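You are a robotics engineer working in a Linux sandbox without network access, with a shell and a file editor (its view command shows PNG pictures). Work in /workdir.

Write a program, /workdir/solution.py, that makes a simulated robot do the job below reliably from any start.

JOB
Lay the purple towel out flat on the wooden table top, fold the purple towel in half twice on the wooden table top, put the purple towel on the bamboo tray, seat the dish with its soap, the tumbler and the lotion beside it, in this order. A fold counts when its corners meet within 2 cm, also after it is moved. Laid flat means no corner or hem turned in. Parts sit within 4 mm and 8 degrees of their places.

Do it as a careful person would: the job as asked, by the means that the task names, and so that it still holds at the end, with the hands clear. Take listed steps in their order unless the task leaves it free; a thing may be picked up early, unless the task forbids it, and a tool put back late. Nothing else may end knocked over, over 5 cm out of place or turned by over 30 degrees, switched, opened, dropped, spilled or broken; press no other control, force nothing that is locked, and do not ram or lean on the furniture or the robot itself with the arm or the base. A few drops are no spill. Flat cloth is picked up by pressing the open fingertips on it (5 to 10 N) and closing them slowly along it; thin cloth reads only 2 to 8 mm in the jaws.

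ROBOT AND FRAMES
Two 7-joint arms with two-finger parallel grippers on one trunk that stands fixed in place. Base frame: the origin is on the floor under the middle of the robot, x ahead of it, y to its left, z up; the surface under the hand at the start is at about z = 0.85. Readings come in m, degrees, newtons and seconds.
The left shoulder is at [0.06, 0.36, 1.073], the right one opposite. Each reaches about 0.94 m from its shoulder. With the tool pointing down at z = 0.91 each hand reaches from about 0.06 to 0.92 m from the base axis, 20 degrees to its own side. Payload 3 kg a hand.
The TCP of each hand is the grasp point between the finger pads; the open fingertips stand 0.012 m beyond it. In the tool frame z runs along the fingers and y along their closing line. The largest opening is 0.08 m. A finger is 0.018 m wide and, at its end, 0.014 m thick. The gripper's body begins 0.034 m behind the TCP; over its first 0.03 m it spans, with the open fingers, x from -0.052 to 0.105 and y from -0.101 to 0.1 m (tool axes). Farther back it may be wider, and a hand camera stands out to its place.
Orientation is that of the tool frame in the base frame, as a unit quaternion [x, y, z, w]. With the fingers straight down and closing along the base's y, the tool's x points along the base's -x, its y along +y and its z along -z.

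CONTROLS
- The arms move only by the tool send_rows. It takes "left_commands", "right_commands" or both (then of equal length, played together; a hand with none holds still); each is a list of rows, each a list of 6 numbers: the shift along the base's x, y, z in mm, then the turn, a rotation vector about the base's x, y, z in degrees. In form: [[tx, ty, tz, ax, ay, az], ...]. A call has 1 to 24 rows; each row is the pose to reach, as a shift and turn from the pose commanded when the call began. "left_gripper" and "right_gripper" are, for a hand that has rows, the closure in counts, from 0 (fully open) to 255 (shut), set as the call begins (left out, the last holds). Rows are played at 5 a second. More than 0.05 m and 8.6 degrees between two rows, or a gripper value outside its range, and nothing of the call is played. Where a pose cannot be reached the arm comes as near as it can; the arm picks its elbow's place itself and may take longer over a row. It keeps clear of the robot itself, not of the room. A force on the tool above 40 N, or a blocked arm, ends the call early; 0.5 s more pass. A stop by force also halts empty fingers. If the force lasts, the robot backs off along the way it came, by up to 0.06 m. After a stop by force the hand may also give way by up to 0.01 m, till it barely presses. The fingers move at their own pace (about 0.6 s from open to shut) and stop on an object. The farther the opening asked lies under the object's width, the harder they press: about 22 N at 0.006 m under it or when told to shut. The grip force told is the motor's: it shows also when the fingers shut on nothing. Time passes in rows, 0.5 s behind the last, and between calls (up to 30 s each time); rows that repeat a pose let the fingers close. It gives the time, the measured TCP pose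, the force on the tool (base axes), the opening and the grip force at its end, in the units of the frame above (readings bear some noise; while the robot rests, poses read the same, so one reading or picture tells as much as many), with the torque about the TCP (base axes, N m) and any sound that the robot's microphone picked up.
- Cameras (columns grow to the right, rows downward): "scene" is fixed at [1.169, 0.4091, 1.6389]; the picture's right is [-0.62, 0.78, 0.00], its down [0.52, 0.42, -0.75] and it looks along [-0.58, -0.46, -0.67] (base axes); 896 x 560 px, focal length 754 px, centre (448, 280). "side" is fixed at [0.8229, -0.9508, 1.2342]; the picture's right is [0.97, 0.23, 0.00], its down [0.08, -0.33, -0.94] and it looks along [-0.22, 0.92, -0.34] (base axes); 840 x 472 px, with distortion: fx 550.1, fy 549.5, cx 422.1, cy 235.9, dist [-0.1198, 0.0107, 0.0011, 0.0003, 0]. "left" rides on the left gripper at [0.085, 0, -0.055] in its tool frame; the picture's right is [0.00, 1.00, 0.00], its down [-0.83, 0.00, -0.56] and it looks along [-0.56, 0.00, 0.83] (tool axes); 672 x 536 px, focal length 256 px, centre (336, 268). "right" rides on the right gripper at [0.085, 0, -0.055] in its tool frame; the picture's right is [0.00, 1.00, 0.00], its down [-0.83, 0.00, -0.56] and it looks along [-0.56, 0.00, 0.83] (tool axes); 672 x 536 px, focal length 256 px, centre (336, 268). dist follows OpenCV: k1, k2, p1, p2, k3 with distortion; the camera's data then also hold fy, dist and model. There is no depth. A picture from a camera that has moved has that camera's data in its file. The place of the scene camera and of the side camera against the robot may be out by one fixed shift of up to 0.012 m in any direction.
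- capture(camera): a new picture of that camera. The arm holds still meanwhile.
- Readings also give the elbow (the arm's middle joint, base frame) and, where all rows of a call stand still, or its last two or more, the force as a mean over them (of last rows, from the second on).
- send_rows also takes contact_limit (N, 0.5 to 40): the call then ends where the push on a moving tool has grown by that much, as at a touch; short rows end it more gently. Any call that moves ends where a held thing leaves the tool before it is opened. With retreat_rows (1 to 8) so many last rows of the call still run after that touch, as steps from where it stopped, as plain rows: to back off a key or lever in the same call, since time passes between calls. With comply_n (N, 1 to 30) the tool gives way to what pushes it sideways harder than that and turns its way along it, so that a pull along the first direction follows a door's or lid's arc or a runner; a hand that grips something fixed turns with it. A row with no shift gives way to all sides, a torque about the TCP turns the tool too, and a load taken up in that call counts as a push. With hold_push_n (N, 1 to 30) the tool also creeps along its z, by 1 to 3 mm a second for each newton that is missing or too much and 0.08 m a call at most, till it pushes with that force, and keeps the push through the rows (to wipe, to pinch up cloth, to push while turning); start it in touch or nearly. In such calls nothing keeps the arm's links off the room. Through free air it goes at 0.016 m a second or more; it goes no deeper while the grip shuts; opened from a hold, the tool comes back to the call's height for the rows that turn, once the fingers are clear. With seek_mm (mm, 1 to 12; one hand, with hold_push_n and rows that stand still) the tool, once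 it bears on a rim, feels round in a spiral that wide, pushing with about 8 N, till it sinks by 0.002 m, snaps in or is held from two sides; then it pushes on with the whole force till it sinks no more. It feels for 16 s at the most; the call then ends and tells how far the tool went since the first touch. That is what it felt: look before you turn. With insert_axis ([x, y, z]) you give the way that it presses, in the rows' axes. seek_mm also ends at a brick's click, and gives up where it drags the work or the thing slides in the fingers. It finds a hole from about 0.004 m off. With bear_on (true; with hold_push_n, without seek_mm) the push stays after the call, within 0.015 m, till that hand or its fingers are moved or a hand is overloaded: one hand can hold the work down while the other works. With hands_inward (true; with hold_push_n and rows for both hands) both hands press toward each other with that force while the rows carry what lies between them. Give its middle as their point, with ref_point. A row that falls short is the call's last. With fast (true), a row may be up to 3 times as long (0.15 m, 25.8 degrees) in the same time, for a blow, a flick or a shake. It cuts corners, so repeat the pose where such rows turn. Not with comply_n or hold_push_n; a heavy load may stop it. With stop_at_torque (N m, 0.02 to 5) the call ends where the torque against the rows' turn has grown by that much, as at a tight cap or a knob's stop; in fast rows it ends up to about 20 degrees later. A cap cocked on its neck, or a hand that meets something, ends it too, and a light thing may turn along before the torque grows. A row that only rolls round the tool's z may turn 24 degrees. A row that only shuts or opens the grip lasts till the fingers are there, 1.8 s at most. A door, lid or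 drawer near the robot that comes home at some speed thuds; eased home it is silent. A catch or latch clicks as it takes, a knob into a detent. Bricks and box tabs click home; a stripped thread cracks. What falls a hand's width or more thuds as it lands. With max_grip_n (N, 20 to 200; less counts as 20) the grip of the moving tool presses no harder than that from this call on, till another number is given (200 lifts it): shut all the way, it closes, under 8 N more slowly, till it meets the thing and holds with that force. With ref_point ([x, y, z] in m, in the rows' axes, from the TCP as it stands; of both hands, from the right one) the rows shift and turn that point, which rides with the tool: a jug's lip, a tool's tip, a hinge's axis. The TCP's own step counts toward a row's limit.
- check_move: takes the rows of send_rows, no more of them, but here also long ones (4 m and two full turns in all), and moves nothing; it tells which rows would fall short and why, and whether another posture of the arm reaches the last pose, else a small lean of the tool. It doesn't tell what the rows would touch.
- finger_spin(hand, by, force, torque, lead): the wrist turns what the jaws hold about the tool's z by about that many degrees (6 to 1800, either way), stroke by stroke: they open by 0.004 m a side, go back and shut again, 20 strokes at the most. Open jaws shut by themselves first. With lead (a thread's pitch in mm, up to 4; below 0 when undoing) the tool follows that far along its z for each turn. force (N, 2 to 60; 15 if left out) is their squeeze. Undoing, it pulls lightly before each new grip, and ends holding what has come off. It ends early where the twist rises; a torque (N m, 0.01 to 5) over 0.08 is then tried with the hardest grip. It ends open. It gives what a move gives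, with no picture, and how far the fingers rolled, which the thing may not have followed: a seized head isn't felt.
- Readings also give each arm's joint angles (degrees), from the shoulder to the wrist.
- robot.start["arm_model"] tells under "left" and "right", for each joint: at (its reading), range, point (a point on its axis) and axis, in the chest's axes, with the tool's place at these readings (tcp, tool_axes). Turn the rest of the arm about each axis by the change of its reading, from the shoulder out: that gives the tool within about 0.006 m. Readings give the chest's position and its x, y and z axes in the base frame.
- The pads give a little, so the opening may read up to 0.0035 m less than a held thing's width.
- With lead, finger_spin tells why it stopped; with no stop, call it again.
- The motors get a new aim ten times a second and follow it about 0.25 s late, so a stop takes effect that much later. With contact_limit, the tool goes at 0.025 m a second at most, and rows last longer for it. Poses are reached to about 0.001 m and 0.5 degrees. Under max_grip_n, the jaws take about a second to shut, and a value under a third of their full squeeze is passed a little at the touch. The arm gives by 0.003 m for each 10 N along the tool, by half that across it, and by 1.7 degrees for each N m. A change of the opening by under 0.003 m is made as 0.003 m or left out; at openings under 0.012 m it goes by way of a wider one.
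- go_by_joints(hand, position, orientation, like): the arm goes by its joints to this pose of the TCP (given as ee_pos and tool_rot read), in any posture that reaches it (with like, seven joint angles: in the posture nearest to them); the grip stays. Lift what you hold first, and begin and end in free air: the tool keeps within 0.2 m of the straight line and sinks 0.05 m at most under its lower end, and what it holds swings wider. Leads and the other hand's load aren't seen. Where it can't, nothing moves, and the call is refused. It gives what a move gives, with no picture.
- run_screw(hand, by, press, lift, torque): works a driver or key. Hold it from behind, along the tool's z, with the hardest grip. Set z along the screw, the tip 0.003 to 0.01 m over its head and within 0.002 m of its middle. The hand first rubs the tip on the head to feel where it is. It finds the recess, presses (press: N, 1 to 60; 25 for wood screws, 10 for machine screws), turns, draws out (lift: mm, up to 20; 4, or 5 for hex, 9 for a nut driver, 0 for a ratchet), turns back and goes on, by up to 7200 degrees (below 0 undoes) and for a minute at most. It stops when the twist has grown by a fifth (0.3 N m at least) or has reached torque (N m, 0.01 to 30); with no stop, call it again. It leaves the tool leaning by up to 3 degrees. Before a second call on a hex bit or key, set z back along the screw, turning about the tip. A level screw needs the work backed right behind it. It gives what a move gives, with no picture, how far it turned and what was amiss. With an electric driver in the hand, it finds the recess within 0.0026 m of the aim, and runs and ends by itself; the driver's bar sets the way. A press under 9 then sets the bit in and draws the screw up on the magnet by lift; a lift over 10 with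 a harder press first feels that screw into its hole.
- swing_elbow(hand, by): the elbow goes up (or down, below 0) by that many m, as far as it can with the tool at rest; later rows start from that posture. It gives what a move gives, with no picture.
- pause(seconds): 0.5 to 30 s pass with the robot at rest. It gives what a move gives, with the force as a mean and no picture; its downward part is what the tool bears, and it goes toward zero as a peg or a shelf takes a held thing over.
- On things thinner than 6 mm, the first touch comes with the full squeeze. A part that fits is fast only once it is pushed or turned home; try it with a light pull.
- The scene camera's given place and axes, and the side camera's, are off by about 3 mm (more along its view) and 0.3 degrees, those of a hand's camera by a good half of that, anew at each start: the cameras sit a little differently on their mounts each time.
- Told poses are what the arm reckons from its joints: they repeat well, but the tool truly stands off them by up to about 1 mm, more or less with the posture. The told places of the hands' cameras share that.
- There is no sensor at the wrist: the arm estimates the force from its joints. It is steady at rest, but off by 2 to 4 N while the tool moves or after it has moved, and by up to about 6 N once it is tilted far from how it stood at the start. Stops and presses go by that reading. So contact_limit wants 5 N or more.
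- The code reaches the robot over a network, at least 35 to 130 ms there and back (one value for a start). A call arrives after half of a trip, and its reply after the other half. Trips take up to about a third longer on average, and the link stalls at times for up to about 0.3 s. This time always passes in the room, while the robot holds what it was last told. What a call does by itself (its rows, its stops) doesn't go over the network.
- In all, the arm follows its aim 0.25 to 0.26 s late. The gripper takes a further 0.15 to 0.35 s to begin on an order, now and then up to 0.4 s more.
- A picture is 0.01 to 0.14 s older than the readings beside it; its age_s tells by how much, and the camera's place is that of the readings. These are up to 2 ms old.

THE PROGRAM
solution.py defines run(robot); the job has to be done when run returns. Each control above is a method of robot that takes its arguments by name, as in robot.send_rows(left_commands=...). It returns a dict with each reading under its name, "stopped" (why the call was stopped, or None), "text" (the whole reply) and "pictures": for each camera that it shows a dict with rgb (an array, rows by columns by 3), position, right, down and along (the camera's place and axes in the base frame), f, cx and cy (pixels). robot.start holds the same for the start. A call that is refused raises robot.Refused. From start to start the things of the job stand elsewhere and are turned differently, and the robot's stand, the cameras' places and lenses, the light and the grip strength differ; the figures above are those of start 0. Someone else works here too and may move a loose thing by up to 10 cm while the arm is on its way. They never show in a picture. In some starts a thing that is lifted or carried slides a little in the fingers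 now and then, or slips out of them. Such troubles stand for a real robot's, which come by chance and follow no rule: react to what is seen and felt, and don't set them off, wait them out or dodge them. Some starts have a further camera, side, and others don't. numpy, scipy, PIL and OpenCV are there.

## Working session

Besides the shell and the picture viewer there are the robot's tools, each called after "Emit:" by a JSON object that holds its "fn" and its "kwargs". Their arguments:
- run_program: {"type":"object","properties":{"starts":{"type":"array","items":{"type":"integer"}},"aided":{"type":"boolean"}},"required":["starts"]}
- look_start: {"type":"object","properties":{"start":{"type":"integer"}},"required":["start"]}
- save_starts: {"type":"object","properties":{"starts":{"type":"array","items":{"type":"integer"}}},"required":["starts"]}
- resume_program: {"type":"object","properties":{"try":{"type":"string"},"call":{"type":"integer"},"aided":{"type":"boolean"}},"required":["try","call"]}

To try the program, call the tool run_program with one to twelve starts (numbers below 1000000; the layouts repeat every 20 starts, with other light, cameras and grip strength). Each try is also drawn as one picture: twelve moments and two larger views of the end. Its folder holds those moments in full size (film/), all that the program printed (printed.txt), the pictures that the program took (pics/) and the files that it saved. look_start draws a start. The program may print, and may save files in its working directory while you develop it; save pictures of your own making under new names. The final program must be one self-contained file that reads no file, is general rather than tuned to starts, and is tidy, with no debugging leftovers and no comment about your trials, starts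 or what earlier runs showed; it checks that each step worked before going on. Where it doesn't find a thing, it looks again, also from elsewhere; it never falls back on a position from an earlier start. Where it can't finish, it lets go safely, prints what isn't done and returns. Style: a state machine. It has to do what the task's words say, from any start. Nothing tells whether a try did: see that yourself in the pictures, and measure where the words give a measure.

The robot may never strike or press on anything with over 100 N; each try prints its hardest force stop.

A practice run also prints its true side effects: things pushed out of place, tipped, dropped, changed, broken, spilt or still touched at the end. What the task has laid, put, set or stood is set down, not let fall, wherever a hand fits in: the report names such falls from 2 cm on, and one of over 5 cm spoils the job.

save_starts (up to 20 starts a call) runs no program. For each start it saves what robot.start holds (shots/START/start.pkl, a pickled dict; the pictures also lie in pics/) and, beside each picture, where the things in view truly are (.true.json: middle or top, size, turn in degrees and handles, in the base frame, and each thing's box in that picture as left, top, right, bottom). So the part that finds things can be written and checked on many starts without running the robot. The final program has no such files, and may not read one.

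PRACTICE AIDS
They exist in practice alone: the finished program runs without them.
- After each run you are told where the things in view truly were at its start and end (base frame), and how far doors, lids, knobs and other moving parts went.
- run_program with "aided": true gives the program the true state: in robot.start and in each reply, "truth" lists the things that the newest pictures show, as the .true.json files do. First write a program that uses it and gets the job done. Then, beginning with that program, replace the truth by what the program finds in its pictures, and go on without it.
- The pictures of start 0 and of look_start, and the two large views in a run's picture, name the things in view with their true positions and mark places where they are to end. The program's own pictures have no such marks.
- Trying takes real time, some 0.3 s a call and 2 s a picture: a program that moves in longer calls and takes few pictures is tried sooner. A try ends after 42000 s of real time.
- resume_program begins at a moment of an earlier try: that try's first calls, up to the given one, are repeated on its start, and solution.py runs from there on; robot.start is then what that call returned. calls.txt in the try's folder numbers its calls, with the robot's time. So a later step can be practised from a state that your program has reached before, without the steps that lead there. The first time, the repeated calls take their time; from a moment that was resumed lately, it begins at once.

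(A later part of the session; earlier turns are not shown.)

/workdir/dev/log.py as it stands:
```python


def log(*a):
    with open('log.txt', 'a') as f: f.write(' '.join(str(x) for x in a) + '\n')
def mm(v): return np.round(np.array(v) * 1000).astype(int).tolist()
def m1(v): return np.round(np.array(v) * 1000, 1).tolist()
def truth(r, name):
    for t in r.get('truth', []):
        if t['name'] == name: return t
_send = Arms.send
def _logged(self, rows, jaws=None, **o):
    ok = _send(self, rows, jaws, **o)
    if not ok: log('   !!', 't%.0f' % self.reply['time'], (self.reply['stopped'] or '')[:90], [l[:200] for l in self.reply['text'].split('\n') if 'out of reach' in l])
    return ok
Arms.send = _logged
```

```bash
cd /workdir; for s in 0 2 5 8 17; do echo == $s; grep -v '^PIC' runs/029_start$s/log.txt | grep -v 'as much as was asked' | sed -e 's/dish \[.*| tumbler/tumbler/' -e 's/ J \[[^]]*\]/ J/' | cut -c1-170 | head -24; done
```

```text
== 0
start 0
S survey ok t0-7 c0 [176, 144, 3] rel [[8, -1, 18], [-38, 278, 24], [-112, 270, 0]] d01 20 d32 78 max 297 xy 296 top 34 open 0.31 sides [98, 286, 105, 285] J [-11, 29, 9,
S find_item ok t7-10 tumbler [-202.0, -75.0, 44.0] y-89 | lotion [-224.0, -136.0, 44.0] y-99 J [-5, 9, -2, 108, 0, 64, -7]
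   grasp lotion h 0.057 p 20 0>0
S take_item ok t10-17 tumbler [-202.0, -75.0, 44.0] y-89 | lotion [-224.0, -136.0, 44.0] y-99 J [-12, 10, -1, 139, 25, 12, -37]
S find_item ok t24-29 tumbler [-202.0, -75.0, 44.0] y-88 | lotion [-243.0, -237.0, 15.0] y-92 J [-12, 29, -4, 72, 2, 79, -16]
   grasp toppled lotion h 0.018 p 0 -4>-50
S stand_up ok t29-46 tumbler [-202.0, -75.0, 44.0] y-88 | lotion [-243.0, -237.0, 15.0] y-92 J [24, 21, -2, 105, 0, 54, 72]
S find_item ok t46-53 tumbler [-109.0, 150.0, 51.0] y-94 | lotion [-173.0, 255.0, 21.0] y-139 J [-7, 29, -9, 72, 4, 79, -16]
S stand_up FAIL t53-61 tumbler [-109.0, 150.0, 51.0] y-94 | lotion [-173.0, 255.0, 21.0] y-139 J [1, 32, 19, 101, 8, 56, -117]
  P stand_up: the hand met something over the toppled lotion
S find_item ok t64-72 tumbler [-107.0, 150.0, 51.0] y-94 | lotion [-173.0, 255.0, 21.0] y-139 J [-10, 29, -6, 72, 3, 79, -16]
S stand_up FAIL t72-80 tumbler [-107.0, 150.0, 51.0] y-94 | lotion [-173.0, 255.0, 21.0] y-139 J [-3, 33, 24, 100, 5, 56, -115]
  P stand_up: the hand met something over the toppled lotion
S find_item ok t83-91 tumbler [-106.0, 148.0, 51.0] y-87 | lotion [-173.0, 255.0, 21.0] y-139 J [-13, 29, -2, 73, 1, 79, -14]
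S stand_up FAIL t91-99 tumbler [-106.0, 148.0, 51.0] y-87 | lotion [-173.0, 255.0, 21.0] y-139 J [-6, 34, 27, 100, 3, 56, -115]
  P stand_up: the hand met something over the toppled lotion
S find_item ok t102-110 tumbler [-78.0, 138.0, 42.0] y-55 | lotion [-173.0, 255.0, 21.0] y-139 J [-15, 28, 1, 73, 0, 79, -14]
S stand_up FAIL t110-119 tumbler [-78.0, 138.0, 42.0] y-55 | lotion [-173.0, 255.0, 21.0] y-139 J [-9, 36, 31, 100, 1, 56, -113]
  P stand_up: the hand met something over the toppled lotion
  P Not done: seat the lotion
== 2
start 2
S survey ok t0-9 c0 [120, 86, 3] rel [[6, -4, 18], [74, 271, 24], [3, 292, 0]] d01 19 d32 78 max 297 xy 296 top 34 open 0.31 sides [98, 288, 105, 293] J [4, 3, -8, 123, 0
S find_item ok t9-12 tumbler [-218.0, -71.0, 44.0] y179 | lotion [-200.0, -129.0, 44.0] y-89 J [-4, -17, -5, 137, -2, 59, -8]
   grasp lotion h 0.057 p 0 60>60
S take_item ok t12-21 tumbler [-218.0, -71.0, 44.0] y179 | lotion [-200.0, -129.0, 44.0] y-89 J [0, -4, -20, 150, -2, 34, -77]
S find_item ok t29-38 tumbler [-218.0, -71.0, 44.0] y179 | lotion [-30.0, -1.0, 21.0] y0 J [-4, 1, -14, 112, 0, 68, -18]
   grasp toppled lotion h 0.018 p 0 -89>-50
S stand_up ok t38-62 tumbler [-218.0, -71.0, 44.0] y179 | lotion [-30.0, -1.0, 21.0] y0 J [9, 0, 19, 134, 1, 46, -102]
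S find_item ok t62-70 tumbler [-218.0, -71.0, 44.0] y179 | lotion [-168.0, 256.0, 15.0] y-140 J [-21, 1, 4, 111, 0, 68, -18]
S stand_up ok t70-92 tumbler [-218.0, -71.0, 44.0] y179 | lotion [-168.0, 256.0, 15.0] y-140 J [16, -5, 18, 134, 2, 51, -97]
S find_item ok t92-98 tumbler [-218.0, -71.0, 44.0] y179 | lotion [-159.0, 247.0, 39.0] y168 J [-7, -20, 21, 129, 7, 69, 10]
   grasp lotion h 0.057 p 0 60>60
S take_item ok t98-106 tumbler [-218.0, -71.0, 44.0] y179 | lotion [-159.0, 247.0, 39.0] y168 J [4, 9, 24, 136, -6, 36, -28]
   held lotion met 0.81 off [0.8, -0.6, 0.2] tilt 0.4
   held lotion met 0.83 off [0.6, -0.4, 0.4] tilt 0.6
   held lotion met 0.81 off [0.7, -0.3, -0.0] tilt 0.8
S put_item ok t106-125 tumbler [-218.0, -70.0, 44.0] y179 | lotion [89.0, -108.0, 67.0] y168 J [-16, 33, 8, 86, -5, 61, -67]
S check_seat ok t125-126 tumbler [-218.0, -70.0, 44.0] y179 | lotion [89.0, -108.0, 45.0] y168 J [-13, 35, 8, 81, -5, 64, -64]
S review ok t126-129 tumbler [-218.0, -70.0, 44.0] y179 | lotion [89.0, -108.0, 45.0] y168 J [-7, 6, 3, 114, 0, 60, -4]
S find_item ok t129-130 tumbler [-218.0, -70.0, 44.0] y179 | lotion [89.0, -108.0, 45.0] y168 J [-9, -16, 0, 137, 0, 60, -9]
   grasp soap h 0.025 p 0 36>0
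S take_item ok t130-138 tumbler [-218.0, -70.0, 44.0] y179 | lotion [89.0, -108.0, 45.0] y168 J [0, -3, 1, 156, 0, 27, -35]
   held soap met 0.77 off [0.6, -0.6, 0.2] tilt 0.5
S put_item ok t138-147 tumbler [-218.0, -70.0, 44.0] y179 | lotion [89.0, -108.0, 45.0] y168 J [-8, 7, -5, 124, 1, 48, -14]
== 5
start 5
S survey ok t0-8 c0 [195, 285, 3] rel [[7, -3, 18], [57, 276, 25], [-15, 292, 0]] d01 20 d32 78 max 296 xy 296 top 34 open 0.31 sides [107, 284, 104, 287] J [4, 23, 11, 9
S find_item ok t8-12 tumbler [-204.0, -97.0, 44.0] y-86 | lotion [-199.0, -162.0, 44.0] y-86 J [9, 2, 4, 116, 0, 62, 14]
   grasp tumbler h 0.064 p 0 60>60
S take_item ok t12-20 tumbler [-204.0, -97.0, 44.0] y-86 | lotion [-199.0, -162.0, 44.0] y-86 J [7, 6, 4, 135, 0, 38, -49]
S find_item ok t27-29 tumbler [-203.0, -253.0, 26.0] y-33 | lotion [-199.0, -162.0, 44.0] y-86 J [6, 2, 7, 116, -1, 62, 14]
   grasp tumbler h 0.064 p 0 60>60
S take_item FAIL t29-32 tumbler [-203.0, -253.0, 26.0] y-33 | lotion [-199.0, -162.0, 44.0] y-86 J [12, 8, 15, 126, -2, 46, -31]
  P take_item: the tumbler is no longer there
S find_item ok t34-36 tumbler [-203.0, -253.0, 26.0] y-33 | lotion [-199.0, -162.0, 44.0] y-86 J [6, 2, 8, 116, 0, 62, 14]
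   grasp tumbler h 0.064 p 0 60>60
S take_item FAIL t36-39 tumbler [-203.0, -253.0, 26.0] y-33 | lotion [-199.0, -162.0, 44.0] y-86 J [12, 8, 16, 126, -4, 47, -30]
  P take_item: the tumbler is no longer there
S find_item FAIL t41-47 tumbler [-203.0, -253.0, 26.0] y-33 | lotion [-199.0, -162.0, 44.0] y-86 J [-2, 14, 5, 94, -1, 72, 3]
  P find_item: the tumbler is not to be seen
S find_item ok t50-51 tumbler [-203.0, -253.0, 26.0] y-33 | lotion [-199.0, -162.0, 44.0] y-86 J [4, 2, 9, 116, -1, 62, 14]
   grasp tumbler h 0.064 p 0 60>60
S take_item FAIL t51-54 tumbler [-203.0, -253.0, 26.0] y-33 | lotion [-199.0, -162.0, 44.0] y-86 J [10, 8, 17, 126, -3, 47, -31]
  P take_item: the tumbler is no longer there
S find_item ok t56-58 tumbler [-203.0, -253.0, 26.0] y-33 | lotion [-199.0, -162.0, 44.0] y-86 J [4, 2, 10, 116, 0, 61, 14]
   grasp tumbler h 0.064 p 0 60>60
S take_item FAIL t58-61 tumbler [-203.0, -253.0, 26.0] y-33 | lotion [-199.0, -162.0, 44.0] y-86 J [10, 8, 17, 126, -3, 46, -31]
  P take_item: the tumbler is no longer there
  P Not done: seat the tumbler, seat the lotion
== 8
start 8
S survey ok t0-8 c0 [179, 294, 3] rel [[7, -3, 18], [46, 277, 25], [-27, 291, 0]] d01 20 d32 78 max 297 xy 296 top 34 open 0.31 sides [107, 287, 107, 287] J [4, 13, 7, 10
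S find_item ok t8-11 tumbler [-200.0, -74.0, 44.0] y-90 | lotion [-172.0, -138.0, 44.0] y152 J [5, -8, 4, 128, 1, 60, 9]
   grasp lotion h 0.057 p 0 60>60
S take_item ok t11-19 tumbler [-200.0, -74.0, 44.0] y-90 | lotion [-172.0, -138.0, 44.0] y152 J [4, 4, -3, 140, 0, 36, -60]
S find_item ok t28-36 tumbler [-200.0, -74.0, 44.0] y-90 | lotion [-165.0, -217.0, 15.0] y-123 J [-4, 5, 2, 106, 0, 68, -2]
   grasp toppled lotion h 0.018 p 0 -33>-50
S stand_up FAIL t36-40 tumbler [-200.0, -74.0, 44.0] y-90 | lotion [-122.0, -245.0, 15.0] y-123 J [-7, 4, -2, 140, 0, 36, 24]
  P stand_up: the toppled lotion is no longer there
S find_item ok t43-49 tumbler [-200.0, -74.0, 44.0] y-90 | lotion [-122.0, -245.0, 15.0] y-123 J [-3, 5, 1, 106, 0, 69, -2]
   grasp toppled lotion h 0.018 p 0 -34>-50
S stand_up ok t49-69 tumbler [-200.0, -74.0, 44.0] y-90 | lotion [-122.0, -245.0, 15.0] y-123 J [12, 22, 29, 106, -13, 55, -84]
S find_item ok t69-77 tumbler [-200.0, -74.0, 44.0] y-90 | lotion [-165.0, 260.0, 15.0] y40 J [-9, 5, 7, 106, -1, 69, -2]
S stand_up FAIL t77-83 tumbler [-200.0, -74.0, 44.0] y-90 | lotion [-165.0, 260.0, 15.0] y40 J [5, 29, 32, 108, 7, 47, -96]
  P stand_up: the toppled lotion is no longer there
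S find_item ok t85-94 tumbler [-200.0, -74.0, 44.0] y-90 | lotion [-165.0, 260.0, 15.0] y40 J [-8, 5, 6, 107, 0, 68, -1]
S stand_up ok t94-116 tumbler [-200.0, -74.0, 44.0] y-90 | lotion [-165.0, 260.0, 15.0] y40 J [24, 19, 21, 104, -8, 59, -81]
S find_item ok t116-121 tumbler [-200.0, -74.0, 44.0] y-90 | lotion [-160.0, 249.0, 39.0] y54 J [15, 0, 15, 109, 0, 71, 30]
   grasp lotion h 0.057 p 0 60>60
S take_item ok t121-129 tumbler [-200.0, -74.0, 44.0] y-90 | lotion [-160.0, 249.0, 39.0] y54 J [20, 27, 20, 108, -12, 47, -14]
   held lotion met 0.75 off [0.5, -0.4, 1.0] tilt 1.3
S put_item ok t129-139 tumbler [-200.0, -74.0, 44.0] y-90 | lotion [89.0, -108.0, 67.0] y54 J [-5, 42, 10, 70, -7, 68, -54]
S check_seat ok t139-141 tumbler [-200.0, -74.0, 44.0] y-90 | lotion [89.0, -109.0, 45.0] y54 J [-1, 47, 10, 61, -8, 73, -52]
S review ok t141-143 tumbler [-200.0, -74.0, 44.0] y-90 | lotion [89.0, -109.0, 45.0] y54 J [6, 16, 4, 101, -2, 63, 11]
== 17
start 17
S survey ok t0-8 c0 [203, 101, 3] rel [[7, -3, 18], [10, 281, 25], [-64, 285, 0]] d01 20 d32 78 max 297 xy 297 top 34 open 0.31 sides [98, 283, 105, 284] J [-4, 29, 6, 86
S find_item ok t8-12 tumbler [-201.0, -101.0, 44.0] y-92 | lotion [-204.0, -167.0, 44.0] y-92 J [2, 8, -5, 108, 1, 64, -2]
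   grasp tumbler h 0.064 p 0 60>60
S take_item ok t12-20 tumbler [-201.0, -101.0, 44.0] y-92 | lotion [-204.0, -167.0, 44.0] y-92 J [-4, 14, -2, 125, 1, 41, -67]
   !! t25  ['right hand out of reach, approached as far as the arm can: row 18 (row 18: the arm is stretched; short by 0.008 m and 4.0 degrees)']
Traceback (most recent call last):
  File "solution.py", line 1683, in run
    job.survey(); topple(job, *T[s])
                  ~~~~~~^^^^^^^^^^^^
  File "solution.py", line 1675, in topple
    a.move({RIGHT: p.moved(up=.09)}, {RIGHT: q.moved(up=.04)}, {RIGHT: replace(q, lean=-50 * heading(yaw), height=p.height)})
    ~~~~~~^^^^^^^^^^^^^^^^^^^^^^^^^^^^^^^^^^^^^^^^^^^^^^^^^^^^^^^^^^^^^^^^^^^^^^^^^^^^^^^^^^^^^^^^^^^^^^^^^^^^^^^^^^^^^^^^^^^
  File "solution.py", line 185, in move
    raise StepFailed(self.reply["stopped"] or "a pose was out of reach")
<run_path>.StepFailed: a pose was out of reach
```

```bash
cd /workdir && wc -l src/*.py && cat dev/mk.sh && cat src/a_motion.py
```

```text
  199 src/a_motion.py
  106 src/b_view.py
  340 src/c_models.py
  141 src/d_towel.py
  114 src/e_plan.py
  681 src/f_job.py
 1581 total
mk () 
{ 
    ( echo "import json";
    echo "STARTS = $1";
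    shift;
    cat src/a_motion.py dev/log.py dev/idmap.py "$@" ) > solution.py;
    python -c "import ast;ast.parse(open('solution.py').read())"
}
full () { ( echo "import json"; cat src/*.py dev/log.py dev/idmap.py dev/wrap.py "$@" ) > solution.py; python -c "import ast;ast.parse(open('solution.py').read())"; }
lg () { for d in runs/$1_*; do echo "== $d"; grep -v '^PIC' $d/log.txt | cut -c1-${2:-220}; done; }
lg () { for d in runs/$1*; do echo "== $d"; egrep '^(S |  P|   [a-z!]|[A-Za-z]*Error)' $d/log.txt | sed 's/call <[^>]*> //' | cut -c1-${2:-220}; done; }
ex () { P="$1"; shift; full "$@"; echo "$P" | tr ';' '\n' >> solution.py; python -c "import ast;ast.parse(open('solution.py').read())"; }
import itertools
import math
from collections import Counter
from dataclasses import dataclass, replace

import cv2
import numpy as np
from scipy import ndimage
from scipy.spatial.transform import Rotation

TABLE_Z = 0.85
LEFT, RIGHT = "left", "right"
BOTH = (LEFT, RIGHT)
SHOULDER = {LEFT: np.array([0.06, 0.36, 1.073]), RIGHT: np.array([0.06, -0.36, 1.073])}
ARM_LENGTH, WRIST_OFFSET, HAND_LENGTH = 0.704, 0.088, 0.207
EASY_POSTURE = [0, 0, 0, 120, 0, 70, 0]
FULL_OPENING = 0.08
FINGERTIP = 0.012


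class StepFailed(Exception):
    """A step did not give the result that the next one needs."""


def vec(*values):
    return np.array(values, float)


def unit(v):
    return v / np.linalg.norm(v)


def heading(degrees):
    return vec(math.cos(math.radians(degrees)), math.sin(math.radians(degrees)))


def bearing(v):
    return math.degrees(math.atan2(v[1], v[0]))


def left_of(v):
    return vec(-v[1], v[0])


def wrap(degrees, period=360.0, around=0.0):
    return (degrees - around + period / 2) % period - period / 2 + around


# ---------------------------------------------------------------- motion

FINGERS_DOWN = Rotation.from_quat([0, 1, 0, 0])


@dataclass(frozen=True)
class Pose:
    """A tool pose: place, height over the table, turn about the vertical, lean of the fingers.

    At yaw 0 the jaws close along y and the camera is on the robot's side.
    The lean is a horizontal vector, in degrees, toward which the fingers point.
    """
    xy: np.ndarray
    height: float
    yaw: float = 0.0
    lean: np.ndarray = (0.0, 0.0)

    @property
    def point(self):
        return vec(*self.xy, TABLE_Z + self.height)

    @property
    def rotation(self):
        tip = Rotation.from_rotvec([self.lean[1], -self.lean[0], 0], degrees=True)
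        return tip * Rotation.from_euler("z", self.yaw, degrees=True) * FINGERS_DOWN

    @staticmethod
    def measured(point, quaternion, near_yaw):
        rotation = Rotation.from_quat(quaternion)
        fingers = rotation.apply([0, 0, 1])
        spread = math.hypot(fingers[0], fingers[1])
        lean = fingers[:2] / max(spread, 1e-9) * math.degrees(math.atan2(spread, -fingers[2]))
        upright = Rotation.from_rotvec([-lean[1], lean[0], 0], degrees=True) * rotation
        yaw = wrap(bearing(upright.apply([-1, 0, 0])), around=near_yaw)
        return Pose(vec(*point[:2]), point[2] - TABLE_Z, yaw, lean)

    def at(self, height):
        return replace(self, height=height)

    def moved(self, by=(0.0, 0.0), up=0.0):
        return replace(self, xy=self.xy + np.asarray(by), height=self.height + up)

    def toward(self, other, share):
        def mix(a, b):
            return np.asarray(a) + (np.asarray(b) - np.asarray(a)) * share
        return Pose(mix(self.xy, other.xy), float(mix(self.height, other.height)),
                    float(mix(self.yaw, other.yaw)), mix(self.lean, other.lean))

    def rows_to(self, other, step):
        turn = abs(other.yaw - self.yaw) + np.linalg.norm(np.subtract(other.lean, self.lean))
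        return max(1, math.ceil(np.linalg.norm(other.point - self.point) / step), math.ceil(turn / 8.0))


def stretch(hand, xy):
    return float(np.linalg.norm(xy - SHOULDER[hand][:2]))


def farthest_x(hand, y):
    """How far ahead the hand can press on the table with its fingers nearly upright."""
    return SHOULDER[hand][0] + math.sqrt(0.82 ** 2 - (y - SHOULDER[hand][1]) ** 2)


def spare_reach(hand, pose):
    """How much farther from the shoulder the wrist could be."""
    fingers = pose.rotation.apply([0, 0, 1])
    flange = pose.point - HAND_LENGTH * fingers - SHOULDER[hand]
    along = flange @ fingers
    return ARM_LENGTH - math.hypot(along, np.linalg.norm(flange - along * fingers) - WRIST_OFFSET)


def within_reach(hand, pose):
    """The pose, leaning outward as far as it must to be reached."""
    outward = unit(pose.xy - SHOULDER[hand][:2])
    while spare_reach(hand, pose) < 0 and np.dot(pose.lean, outward) < 45:
        pose = replace(pose, lean=pose.lean + outward)
    return pose


def reachable(poses):
    return {hand: within_reach(hand, pose) for hand, pose in poses.items()}


def at_height(poses, height):
    return reachable({hand: pose.at(height) for hand, pose in poses.items()})


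class Arms:
    """Moves both hands through absolute poses and keeps the latest readings."""

    def __init__(self, robot):
        self.robot = robot
        self.pose = {hand: Pose(vec(0, 0), 0) for hand in BOTH}
        self.note(robot.start)

    def note(self, reply):
        self.reply = reply
        for hand in BOTH:
            self.pose[hand] = Pose.measured(
                reply[hand + "_ee_pos"], reply[hand + "_tool_rot"], self.pose[hand].yaw)

    def opening(self, hand):
        return self.reply[hand + "_opening"]

    def send(self, rows, jaws=None, **options):
        """One call; True if all of it was played."""
        for hand, poses in rows.items():
            now = self.pose[hand]
            options[hand + "_commands"] = [
                [*((pose.point - now.point) * 1000).tolist(),
                 *(pose.rotation * now.rotation.inv()).as_rotvec(degrees=True).tolist()]
                for pose in poses]
            if jaws is not None:
                options[hand + "_gripper"] = round(255 * (1 - min(jaws, FULL_OPENING) / FULL_OPENING))
        self.note(self.robot.send_rows(**options))
        return not self.reply["stopped"] and "out of reach" not in self.reply["text"]

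    def try_move(self, *stations, step=0.045, dwell=0, **options):
        """Goes through the stations, each a dict of hand and pose; False if cut short."""
        rows = {hand: [self.pose[hand]] for hand in stations[0]}
        for station in stations:
            count = max(rows[hand][-1].rows_to(pose, step) for hand, pose in station.items())
            for hand, pose in station.items():
                start = rows[hand][-1]
                rows[hand] += [start.toward(pose, (k + 1) / count) for k in range(count)]
        rows = {hand: poses[1:] + poses[-1:] * dwell for hand, poses in rows.items()}
        total = len(next(iter(rows.values())))
        size = math.ceil(total / math.ceil(total / 24))
        for first in range(0, total, size):
            if not self.send({hand: poses[first:first + size] for hand, poses in rows.items()}, **options):
                return False
            options.pop("jaws", None)
        return True

    def move(self, *stations, **options):
        if not self.try_move(*stations, **options):
            raise StepFailed(self.reply["stopped"] or "a pose was out of reach")

    def stay(self, hands, rows=1, **options):
        return self.send({hand: [self.pose[hand]] * rows for hand in hands}, **options)

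    def raised(self, hands, up, by=(0.0, 0.0)):
        return reachable({hand: self.pose[hand].moved(by, up) for hand in hands})

    def is_twisted(self, hand):
        return np.abs(np.subtract(self.reply[hand + "_joint angles"], EASY_POSTURE))[[1, 2, 4]].max() > 80

    def untwist(self, hand, pose):
        """Goes to the pose by the joints, into an easy posture."""
        self.pose[hand] = pose
        self.note(self.robot.go_by_joints(hand=hand, position=pose.point.tolist(),
                                          orientation=pose.rotation.as_quat().tolist(), like=EASY_POSTURE))
```

```bash
cd /workdir && sed -n 1,420p src/f_job.py
```

```text
# ---------------------------------------------------------------- the job

SIDE = {LEFT: 1, RIGHT: -1}
AHEAD = vec(1, 0)
LAYER = 0.005
EMPTY_JAWS, ONE_PINCHED_LAYER = 0.0015, 0.0054
OVERHANG, PACKET_OVERHANG = 0.024, 0.03
NO_TOE, TOE_IN, TOE_LEFT_OUT = {LEFT: 0, RIGHT: 0}, {LEFT: 8, RIGHT: 8}, {LEFT: -30, RIGHT: 8}
STEPS = ("lay the towel flat", "fold it once", "fold it twice", "put it on the tray",
         *("seat the " + item.name for item in GOODS))


def abreast(places, height, ahead=AHEAD, lean=0, toe_in=NO_TOE):
    """The hands side by side, cameras outward, jaws closing along the way ahead."""
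    return reachable({hand: Pose(xy, height, bearing(ahead) - 90 * SIDE[hand],
                                 lean * ahead - SIDE[hand] * toe_in[hand] * left_of(ahead))
                      for hand, xy in places.items()})


def pair(x, y, half_gap):
    return {hand: vec(x, y + side * half_gap) for hand, side in SIDE.items()}


def scooping(places, height, toe_in, opening=FULL_OPENING, lean=45):
    """The leaning poses in which the tips of the lower fingers are at these places."""
    poses = abreast(places, height, AHEAD, lean, toe_in)
    tips = {hand: pose.rotation.apply([0, -SIDE[hand] * opening / 2, FINGERTIP]) for hand, pose in poses.items()}
    return {hand: pose.moved(-tips[hand][:2], -tips[hand][2]) for hand, pose in poses.items()}


class Job:
    """Each state is a method that checks its own result and returns the next state."""
    TRIES = 5

    def __init__(self, robot):
        self.robot = robot
        self.arms = Arms(robot)
        self.mount = {hand: np.zeros(6) for hand in BOTH}
        self.wood = dict.fromkeys(BOTH)
        self.todo = STEPS
        self.edge = self.tray = self.towel = self.hem = None
        self.smoothed = False
        self.places = {}
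        self.overview = self.grasp = self.held = None
        self.failed_grasps = []

    def run(self, state):
        visits = Counter()
        while state:
            visits[state, self.todo] += 1
            if visits[state, self.todo] > self.TRIES * (2 if state in (self.size_up, self.check_flat) else 1):
                break
            try:
                state = state()
            except (StepFailed, self.robot.Refused) as trouble:
                print(f"{state.__name__}: {trouble}")
                self.let_go()
                if state not in (self.survey, self.review):
                    state = self.size_up if "put it on the tray" in self.todo else self.find_item
        self.let_go()
        print("Not done: " + ", ".join(self.todo) if self.todo else "Done.")

    def done(self, step):
        """This step holds now; those after it are still to do."""
        self.todo = STEPS[STEPS.index(step) + 1:]

    def let_go(self):
        """Sets down whatever is held, opens the jaws and lifts both hands clear."""
        arms = self.arms
        try:
            holding = [hand for hand in BOTH if arms.reply[hand + "_grasp_force"] > 5 and arms.opening(hand) > 0.0015]
            if holding:
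                lower = {hand: replace(arms.pose[hand], xy=np.maximum(arms.pose[hand].xy, [self.edge + 0.1, -1]))
                         for hand in holding}
                arms.try_move(lower)
                arms.try_move(at_height(lower, 0.025), contact_limit=6)
                arms.stay(holding, 2, jaws=max(arms.opening(hand) for hand in holding) + 0.012)
            clear = reachable({hand: Pose(pose.xy, max(pose.height, 0.18), pose.yaw)
                               for hand, pose in arms.pose.items()})
            arms.try_move({hand: arms.pose[hand].moved(up=0.03) for hand in BOTH}, clear)
            arms.stay(BOTH, jaws=FULL_OPENING)
            for hand in BOTH:
                if arms.is_twisted(hand):
                    arms.untwist(hand, within_reach(hand, Pose(clear[hand].xy, 0.25, -45 * SIDE[hand])))
        except self.robot.Refused as trouble:
            print(f"could not clear the hands: {trouble}")

    def look(self, hand):
        picture = self.robot.capture(camera=hand)["pictures"][hand]
        view = View(picture, self.arms.pose[hand], self.arms.opening(hand), self.mount[hand], self.wood[hand])
        self.wood[hand] = view.wood
        return view

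    # ------------------------------------------------------------ finding the way about

    def survey(self):
        """Finds the tray and the table's edge, and with them how the right camera sits on its hand."""
        for x, y in ((0.5, -0.27), (0.6, -0.2), (0.44, -0.4)):
            self.arms.move({RIGHT: Pose(vec(x, y), 0.32), LEFT: Pose(vec(x, y + 0.58), 0.32)}, jaws=FULL_OPENING)
            views = [self.look(RIGHT)]
            self.edge = table_edge(views[0])
            if self.find_tray(views[0]) and self.edge:
                break
        else:
            raise StepFailed("the tray or the table's edge is not in view")
        self.towel = towel_outline([self.look(LEFT)], self.table_grid(0.003), 0.015)
        for pose in (Pose(vec(self.edge + 0.1, self.tray.xy[1]), 0.22), Pose(self.tray.xy - [0.06, 0.03], 0.17, 90)):
            self.arms.move(reachable({RIGHT: pose}))
            views.append(self.look(RIGHT))
        self.tray, met, mount = fit(TRAY, self.tray, views, on_level(), (6, 4, 3, 2), [0.002] * 3 + [0.003] * 3)
        if met < 0.6:
            raise StepFailed("the views of the tray disagree")
        self.mount[RIGHT] = mount
        self.edge = table_edge(views[1]) or self.edge
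        return self.bring_towel

    def table_grid(self, cell):
        return Grid(vec(self.edge - 0.06, -0.6), vec(self.edge + 0.5, 0.8), cell)

    def find_tray(self, view):
        """Follows the tray from where it was, or searches for it; True if it was seen."""
        def guesses():
            if self.tray:
                yield self.tray
            yield TRAY.search(view, Grid(vec(0.3, -0.75), vec(1.1, 0.25), 0.002))

        for guess in guesses():
            place, met, _ = fit(TRAY, guess, [view], on_level(), (5, 3, 2))
            if met > 0.45:
                self.tray = place
                return True
        return False

    @property
    def lane(self):
        """The y along which the towel is spread: beside the tray and within reach of both hands."""
        return float(np.clip(0.0, self.tray.xy[1] + 0.35, self.tray.xy[1] + 0.38))

    @property
    def near_lane(self):
        """The y along which the folded towel lies."""
        return self.tray.xy[1] + 0.305

    def see_towel(self, poses, height):
        """The towel's outline from these poses; from higher up if it isn't wholly in view."""
        for up in (0.0, 0.08, 0.16):
            self.arms.move(reachable({hand: pose.moved(up=up) for hand, pose in poses.items()}), jaws=FULL_OPENING)
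            views = [self.look(hand) for hand in poses]
            rough = towel_outline(views, self.table_grid(0.003), height)
            if rough:
                close = Grid(rough.centre - 0.28, rough.centre + 0.28, 0.001)
                self.towel = towel_outline(views, close, height) or rough
                if self.towel.whole:
                    return views
        raise StepFailed("the towel is not wholly in view")

    def see_from_both_sides(self, x, y, layers):
        return self.see_towel(abreast(pair(self.edge + x, y, 0.09), 0.2 - 0.015 * layers), layers * LAYER)

    # ------------------------------------------------------------ handling cloth

    def hover(self, poses, jaws, height):
        """Brings the hands over these poses and makes sure that the towel is still where it was."""
        self.arms.move(reachable({hand: pose.moved(up=0.075) for hand, pose in poses.items()}), jaws=jaws)
        if not self.towel.still_there([self.look(hand) for hand in poses], height, self.edge):
            raise StepFailed("the towel has been moved")

    def touch_down(self, poses, jaws, force):
        """Presses the fingertips on the cloth, whose top the poses give."""
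        self.arms.move({hand: pose.moved(up=FINGERTIP + 0.02) for hand, pose in poses.items()},
                       {hand: pose.moved(up=FINGERTIP) for hand, pose in poses.items()}, jaws=jaws)
        self.arms.stay(poses, 4, hold_push_n=force)

    def pinch(self, poses, jaws, force):
        self.touch_down(poses, jaws, force)
        self.arms.stay(poses, 3, hold_push_n=force, jaws=0)
        self.arms.try_move(self.arms.raised(poses, 0.004), jaws=0)

    def unpinch(self, hands, jaws):
        """Opens the jaws while they press on the cloth, which draws the pinch flat."""
        self.arms.stay(hands, 3, hold_push_n=4)
        self.arms.stay(hands, 3, hold_push_n=4, jaws=jaws)

    def pinch_top_layer(self, poses, jaws):
        """Pinches with both hands till each holds one layer. A layer under it is shed by gripping higher."""
        arms = self.arms
        self.pinch(poses, jaws, 5)
        for attempt in range(1, 7):
            empty = [hand for hand in BOTH if arms.opening(hand) < EMPTY_JAWS]
            thick = [hand for hand in BOTH if arms.opening(hand) > ONE_PINCHED_LAYER]
            if empty:
                self.pinch({hand: poses[hand] for hand in empty}, jaws + 0.002 * attempt, 6)
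            elif thick:
                arms.stay(thick, jaws=0.026)
                arms.move(arms.raised(thick, 0.004))
                arms.stay(thick, jaws=0)
            else:
                return
        raise StepFailed("the hem's corners could not be pinched alone")

    def slide(self, starts, way, jaws):
        """Moves the cloth over the table under the fingertips."""
        arms = self.arms
        self.touch_down(starts, jaws, 5)
        level = [reachable({hand: pose.at(arms.pose[hand].height) for hand, pose in station.items()})
                 for station in way]
        arms.try_move(*level, step=0.016, hold_push_n=5)
        arms.move(arms.raised(starts, 0.05))

    def overhang(self, layers):
        """How far the near hem stands out over the table's edge. A single layer droops there, so its far hem tells."""
        near, far = self.towel.hem(NEAR), self.towel.hem(FAR)
        seen = {hand: self.edge - near[hand][0] for hand in BOTH}
        return {hand: max(out, self.edge + TOWEL_LENGTH - 0.003 - far[hand][0]) if layers == 1 and out > 0.002 else out
                for hand, out in seen.items()}

    def draw_to(self, overhang, layers):
        """Slides the towel by its leading corners till its near hem stands out that far."""
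        shifts = {hand: vec(now - overhang, 0) for hand, now in self.overhang(layers).items()}
        if shifts[LEFT][0] + shifts[RIGHT][0] > 0.012:
            spots = {hand: vec(min(x - 0.05, farthest_x(hand, y) - shifts[hand][0]), y)
                     for hand, (x, y) in self.towel.hem(FAR).items()}
        else:
            spots = {hand: vec(max(x + 0.06, self.edge + 0.05, self.edge + 0.03 - shifts[hand][0]), y)
                     for hand, (x, y) in self.towel.hem(NEAR).items()}
        starts = abreast(spots, layers * LAYER, toe_in=TOE_IN)
        self.hover(starts, 0.03, layers * LAYER)
        self.slide(starts, [{hand: pose.moved(shifts[hand]) for hand, pose in starts.items()}], 0.03)

    def scoop(self, hem, toe_in, layers):
        """Grips what stands out over the table's edge by its faces; the lower fingers come up from below."""
        arms = self.arms
        before = {hand: vec(min(x, self.edge - 0.02) - 0.016, y) for hand, (x, y) in hem.items()}
        under = {hand: vec(self.edge - 0.005, y) for hand, (_, y) in hem.items()}
        above = scooping(before, 0.035, toe_in, lean=22)
        wide, shut = scooping(under, 0.004, toe_in), scooping(under, 0.004, toe_in, 0.008 + 0.0015 * layers)
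        arms.move(above, scooping(before, -0.03, toe_in), jaws=FULL_OPENING)
        arms.move(scooping(under, -0.03, toe_in), wide, step=0.012)
        arms.send({hand: [wide[hand].toward(shut[hand], share) for share in (0.1, 0.4, 0.7, 1, 1, 1)]
                   for hand in hem}, jaws=0)
        if min(arms.opening(hand) for hand in hem) < 0.0019 * layers - 0.0003:
            arms.send({hand: [shut[hand].toward(wide[hand], share) for share in (0.4, 0.7, 1)] for hand in hem},
                      jaws=FULL_OPENING)
            arms.move(scooping(before, 0, toe_in), above)
            raise StepFailed("not all layers were caught")

    def take_near_hem(self, layers, height):
        """Brings the near hem over the table's edge and lifts it by its corners. Gives how the hands are toed."""
        for _ in range(4):
            out = self.overhang(layers)
            if all(-0.006 < out[hand] - OVERHANG < 0.009 for hand in BOTH) and abs(out[LEFT] - out[RIGHT]) < 0.01:
                break
            self.draw_to(OVERHANG, layers)
            self.see_from_both_sides(0.12, self.towel.centre[1], layers)
        else:
            raise StepFailed("the hem could not be brought over the table's edge")
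        hem = self.towel.hem(NEAR)
        # Close before its shoulder the left arm can only lean the hand with the wrist turned aside.
        toe_in = TOE_LEFT_OUT if layers == 1 and stretch(LEFT, hem[LEFT]) < 0.34 else TOE_IN
        self.scoop(hem, toe_in, layers)

        def holding(x, height, lean):
            places = {hand: vec(self.edge + x, self.arms.pose[hand].xy[1]) for hand in BOTH}
            return abreast(places, height, AHEAD, lean, toe_in)

        self.arms.move(holding(0.012, 0.075, 25), holding(0.02, height + 0.02, 0), holding(0.06, height, 0), step=0.02)
        self.check_held(BOTH)
        return toe_in

    def check_held(self, hands):
        if min(self.arms.opening(hand) for hand in hands) < 0.001:
            raise StepFailed("the towel slipped out of a hand")

    def let_hem_down(self, hands, ahead):
        """Opens the jaws and strokes the upright hem flat."""
        arms = self.arms
        arms.stay(hands, jaws=0.04)
        arms.move(arms.raised(hands, 0.003, 0.04 * ahead), step=0.02)
        arms.move(arms.raised(hands, 0.06, 0.005 * ahead))

    def fold_over(self, length, layers):
        """Takes the near hem, draws the towel within easy reach and lays that hem on the far one."""
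        arms, edge = self.arms, self.edge
        toe_in = self.take_near_hem(layers, length / 2)
        y, middle = self.towel.meeting_point(NEAR, layers)[0][1], self.towel.centre[1]
        beside = {hand: arms.pose[hand].xy[1] - y + 0.002 * SIDE[hand] for hand in BOTH}
        behind = {hand: out + 0.006 for hand, out in self.overhang(layers).items()}
        ahead_of_hands = Grid(vec(edge + 0.11, middle - 0.22), vec(edge + 0.4, middle + 0.22), 0.001)
        lying = towel_outline([self.look(hand) for hand in BOTH], ahead_of_hands, layers * LAYER)
        if not lying:
            raise StepFailed("the far hem is not in view")
        far, ahead = lying.meeting_point(FAR, layers)

        def holding(short, height):
            places = {hand: far + beside[hand] * left_of(ahead) - (behind[hand] + short) * ahead for hand in BOTH}
            return abreast(places, height, ahead, 0, toe_in)

        low = FINGERTIP + 0.002 + 0.012 * layers
        arms.move(holding(0.046, low + 0.047), holding(0, low), step=0.015)
        self.check_held(BOTH)
        self.let_hem_down(BOTH, ahead)
        self.see_from_both_sides(far[0] - edge - length / 4, middle, 2 * layers)

    def lay_out(self):
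        """Lets the held towel hang beyond the table's edge and draws it onto the top."""
        arms = self.arms
        half_gap = np.linalg.norm(arms.pose[LEFT].xy - arms.pose[RIGHT].xy) / 2

        def holding(x, height):
            return abreast(pair(self.edge + x, self.lane, half_gap), height)

        arms.move(arms.raised(BOTH, 0.14), holding(0.06, 0.37), holding(-0.04, 0.37), step=0.035)
        arms.move(holding(-0.04, 0.31), step=0.03, dwell=1)
        self.check_held(BOTH)
        end = holding(0.35, 0.022)
        for hand, pose in end.items():
            roll = math.radians(abs(pose.lean[0]))
            end[hand] = pose.at(max(pose.height, 0.016 + 0.102 * math.sin(roll) - 0.034 * math.cos(roll)))
        arms.try_move(holding(0.06, 0.28), end, step=0.03)

    # ------------------------------------------------------------ the towel

    def size_up(self):
        """Looks at what has become of the towel and picks the step that fits its shape."""
        y = np.clip(self.towel.centre[1] if self.towel else self.lane, self.lane - 0.1, self.lane + 0.12)
        self.see_from_both_sides(0.16, y, 1)
        towel = self.towel
        if "fold it twice" not in self.todo and towel.area < 0.36 * TOWEL_AREA:
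            return self.draw_packet if towel.centre[1] > self.near_lane - 0.12 else self.check_bay
        if "fold it once" not in self.todo and towel.measures(TOWEL_LENGTH / 2, TOWEL_WIDTH, 0.03, True):
            return self.turn_strip if towel.size[0] < towel.size[1] else self.fold_twice
        self.todo = STEPS
        return self.check_flat if towel.area > 0.7 * TOWEL_AREA else self.bring_towel

    def see_bundle(self):
        """The free hem on top of the bundle, from its right corner to its left."""
        middle = self.towel.centre if self.towel else vec(self.edge + 0.15, self.lane + 0.2)
        self.arms.move({RIGHT: Pose(vec(self.edge + 0.11, min(self.lane, middle[1]) - 0.22), 0.18, 90)})
        for _ in range(2):
            back = max(0.0, self.towel.size[0] / 2 - 0.07) if self.towel else 0.0
            view, = self.see_towel({LEFT: Pose(middle + [0.04 - back, 0], 0.17)}, 0.02)
            if np.linalg.norm(self.towel.centre - middle) < 0.04:
                break
            middle = self.towel.centre
        hem = top_hem(view, self.towel, 0.024)
        return self.towel.corners[1:3] if hem is None else hem[[0, -1]]

    def bring_towel(self):
        """Slides the bundle within reach of both hands."""
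        right, left = self.hem = self.see_bundle()
        if stretch(RIGHT, right) > 0.77 or stretch(LEFT, left) > 0.77:
            ahead = -left_of(unit(left - right))
            start = {LEFT: Pose((right + left) / 2 - 0.025 * ahead, 0.025, bearing(ahead))}
            self.hover(start, 0.04, 0.02)
            self.slide(reachable(start), [{LEFT: Pose(vec(self.edge + 0.12, self.lane + 0.05), 0)}], 0.04)
            self.towel = self.towel.moved(self.arms.pose[LEFT].xy - start[LEFT].xy)
            self.hem = self.see_bundle()
        return self.spread_towel

    def spread_towel(self):
        """Takes the top hem by its corners and lays the towel out."""
        arms = self.arms
        right, left = self.hem
        along = unit(left - right)
        ahead = -left_of(along)
        spots = {LEFT: left - 0.024 * along - 0.029 * ahead, RIGHT: right + 0.022 * along - 0.023 * ahead}
        grips = abreast(spots, 0.016, ahead)
        self.hover(grips, 0.03, 0.016)
        self.pinch_top_layer(grips, 0.03)
        self.lay_out()
        low = [hand for hand in BOTH if arms.pose[hand].height < 0.025 and abs(arms.pose[hand].lean[0]) < 12]
        if low:
            self.unpinch(low, 0.032)
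        arms.stay(BOTH, jaws=0.035)
        arms.move(arms.raised(BOTH, 0.06, (-0.02, 0)))
        self.smoothed = False
        return self.check_flat

    def check_flat(self):
        """Flat means full size, all of it on the table, and the same corners seen from both sides."""
        views = self.see_from_both_sides(0.18, self.lane, 1)
        towel = self.towel
        share = towel.area / TOWEL_AREA
        if share < 0.7:
            raise StepFailed("the towel did not open")
        if towel.corners[:, 0].min() < self.edge:
            self.draw_to(-0.035, 1)
            return self.check_flat
        if share > 0.91 and towel.measures(TOWEL_LENGTH, TOWEL_WIDTH, 0.025) and not towel.stands_up(views, LAYER):
            self.done("lay the towel flat")
            return self.fold_once
        return self.turn_over if self.smoothed else self.smooth_towel

    def smooth_towel(self):
        """Drawing the towel back pulls out rucks at its far corners."""
        self.draw_to(-0.008, 1)
        self.smoothed = True
        return self.check_flat

    def turn_over(self):
        """Lays the towel out anew, held by its near hem."""
        self.take_near_hem(1, 0.16)
        self.lay_out()
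        self.let_hem_down(BOTH, AHEAD)
        self.smoothed = False
        return self.check_flat

    def fold_once(self):
        self.fold_over(TOWEL_LENGTH, 1)
        if not self.towel.measures(TOWEL_LENGTH / 2, TOWEL_WIDTH, 0.02):
            raise StepFailed("the first fold is not even")
        self.done("fold it once")
        return self.turn_strip

    def turn_strip(self):
        """Turns the strip so that one of its ends stands out over the table's edge."""
        edge, y = self.edge, self.near_lane
        start = {LEFT: Pose(self.towel.centre, 2 * LAYER, bearing(self.towel.ahead))}
```

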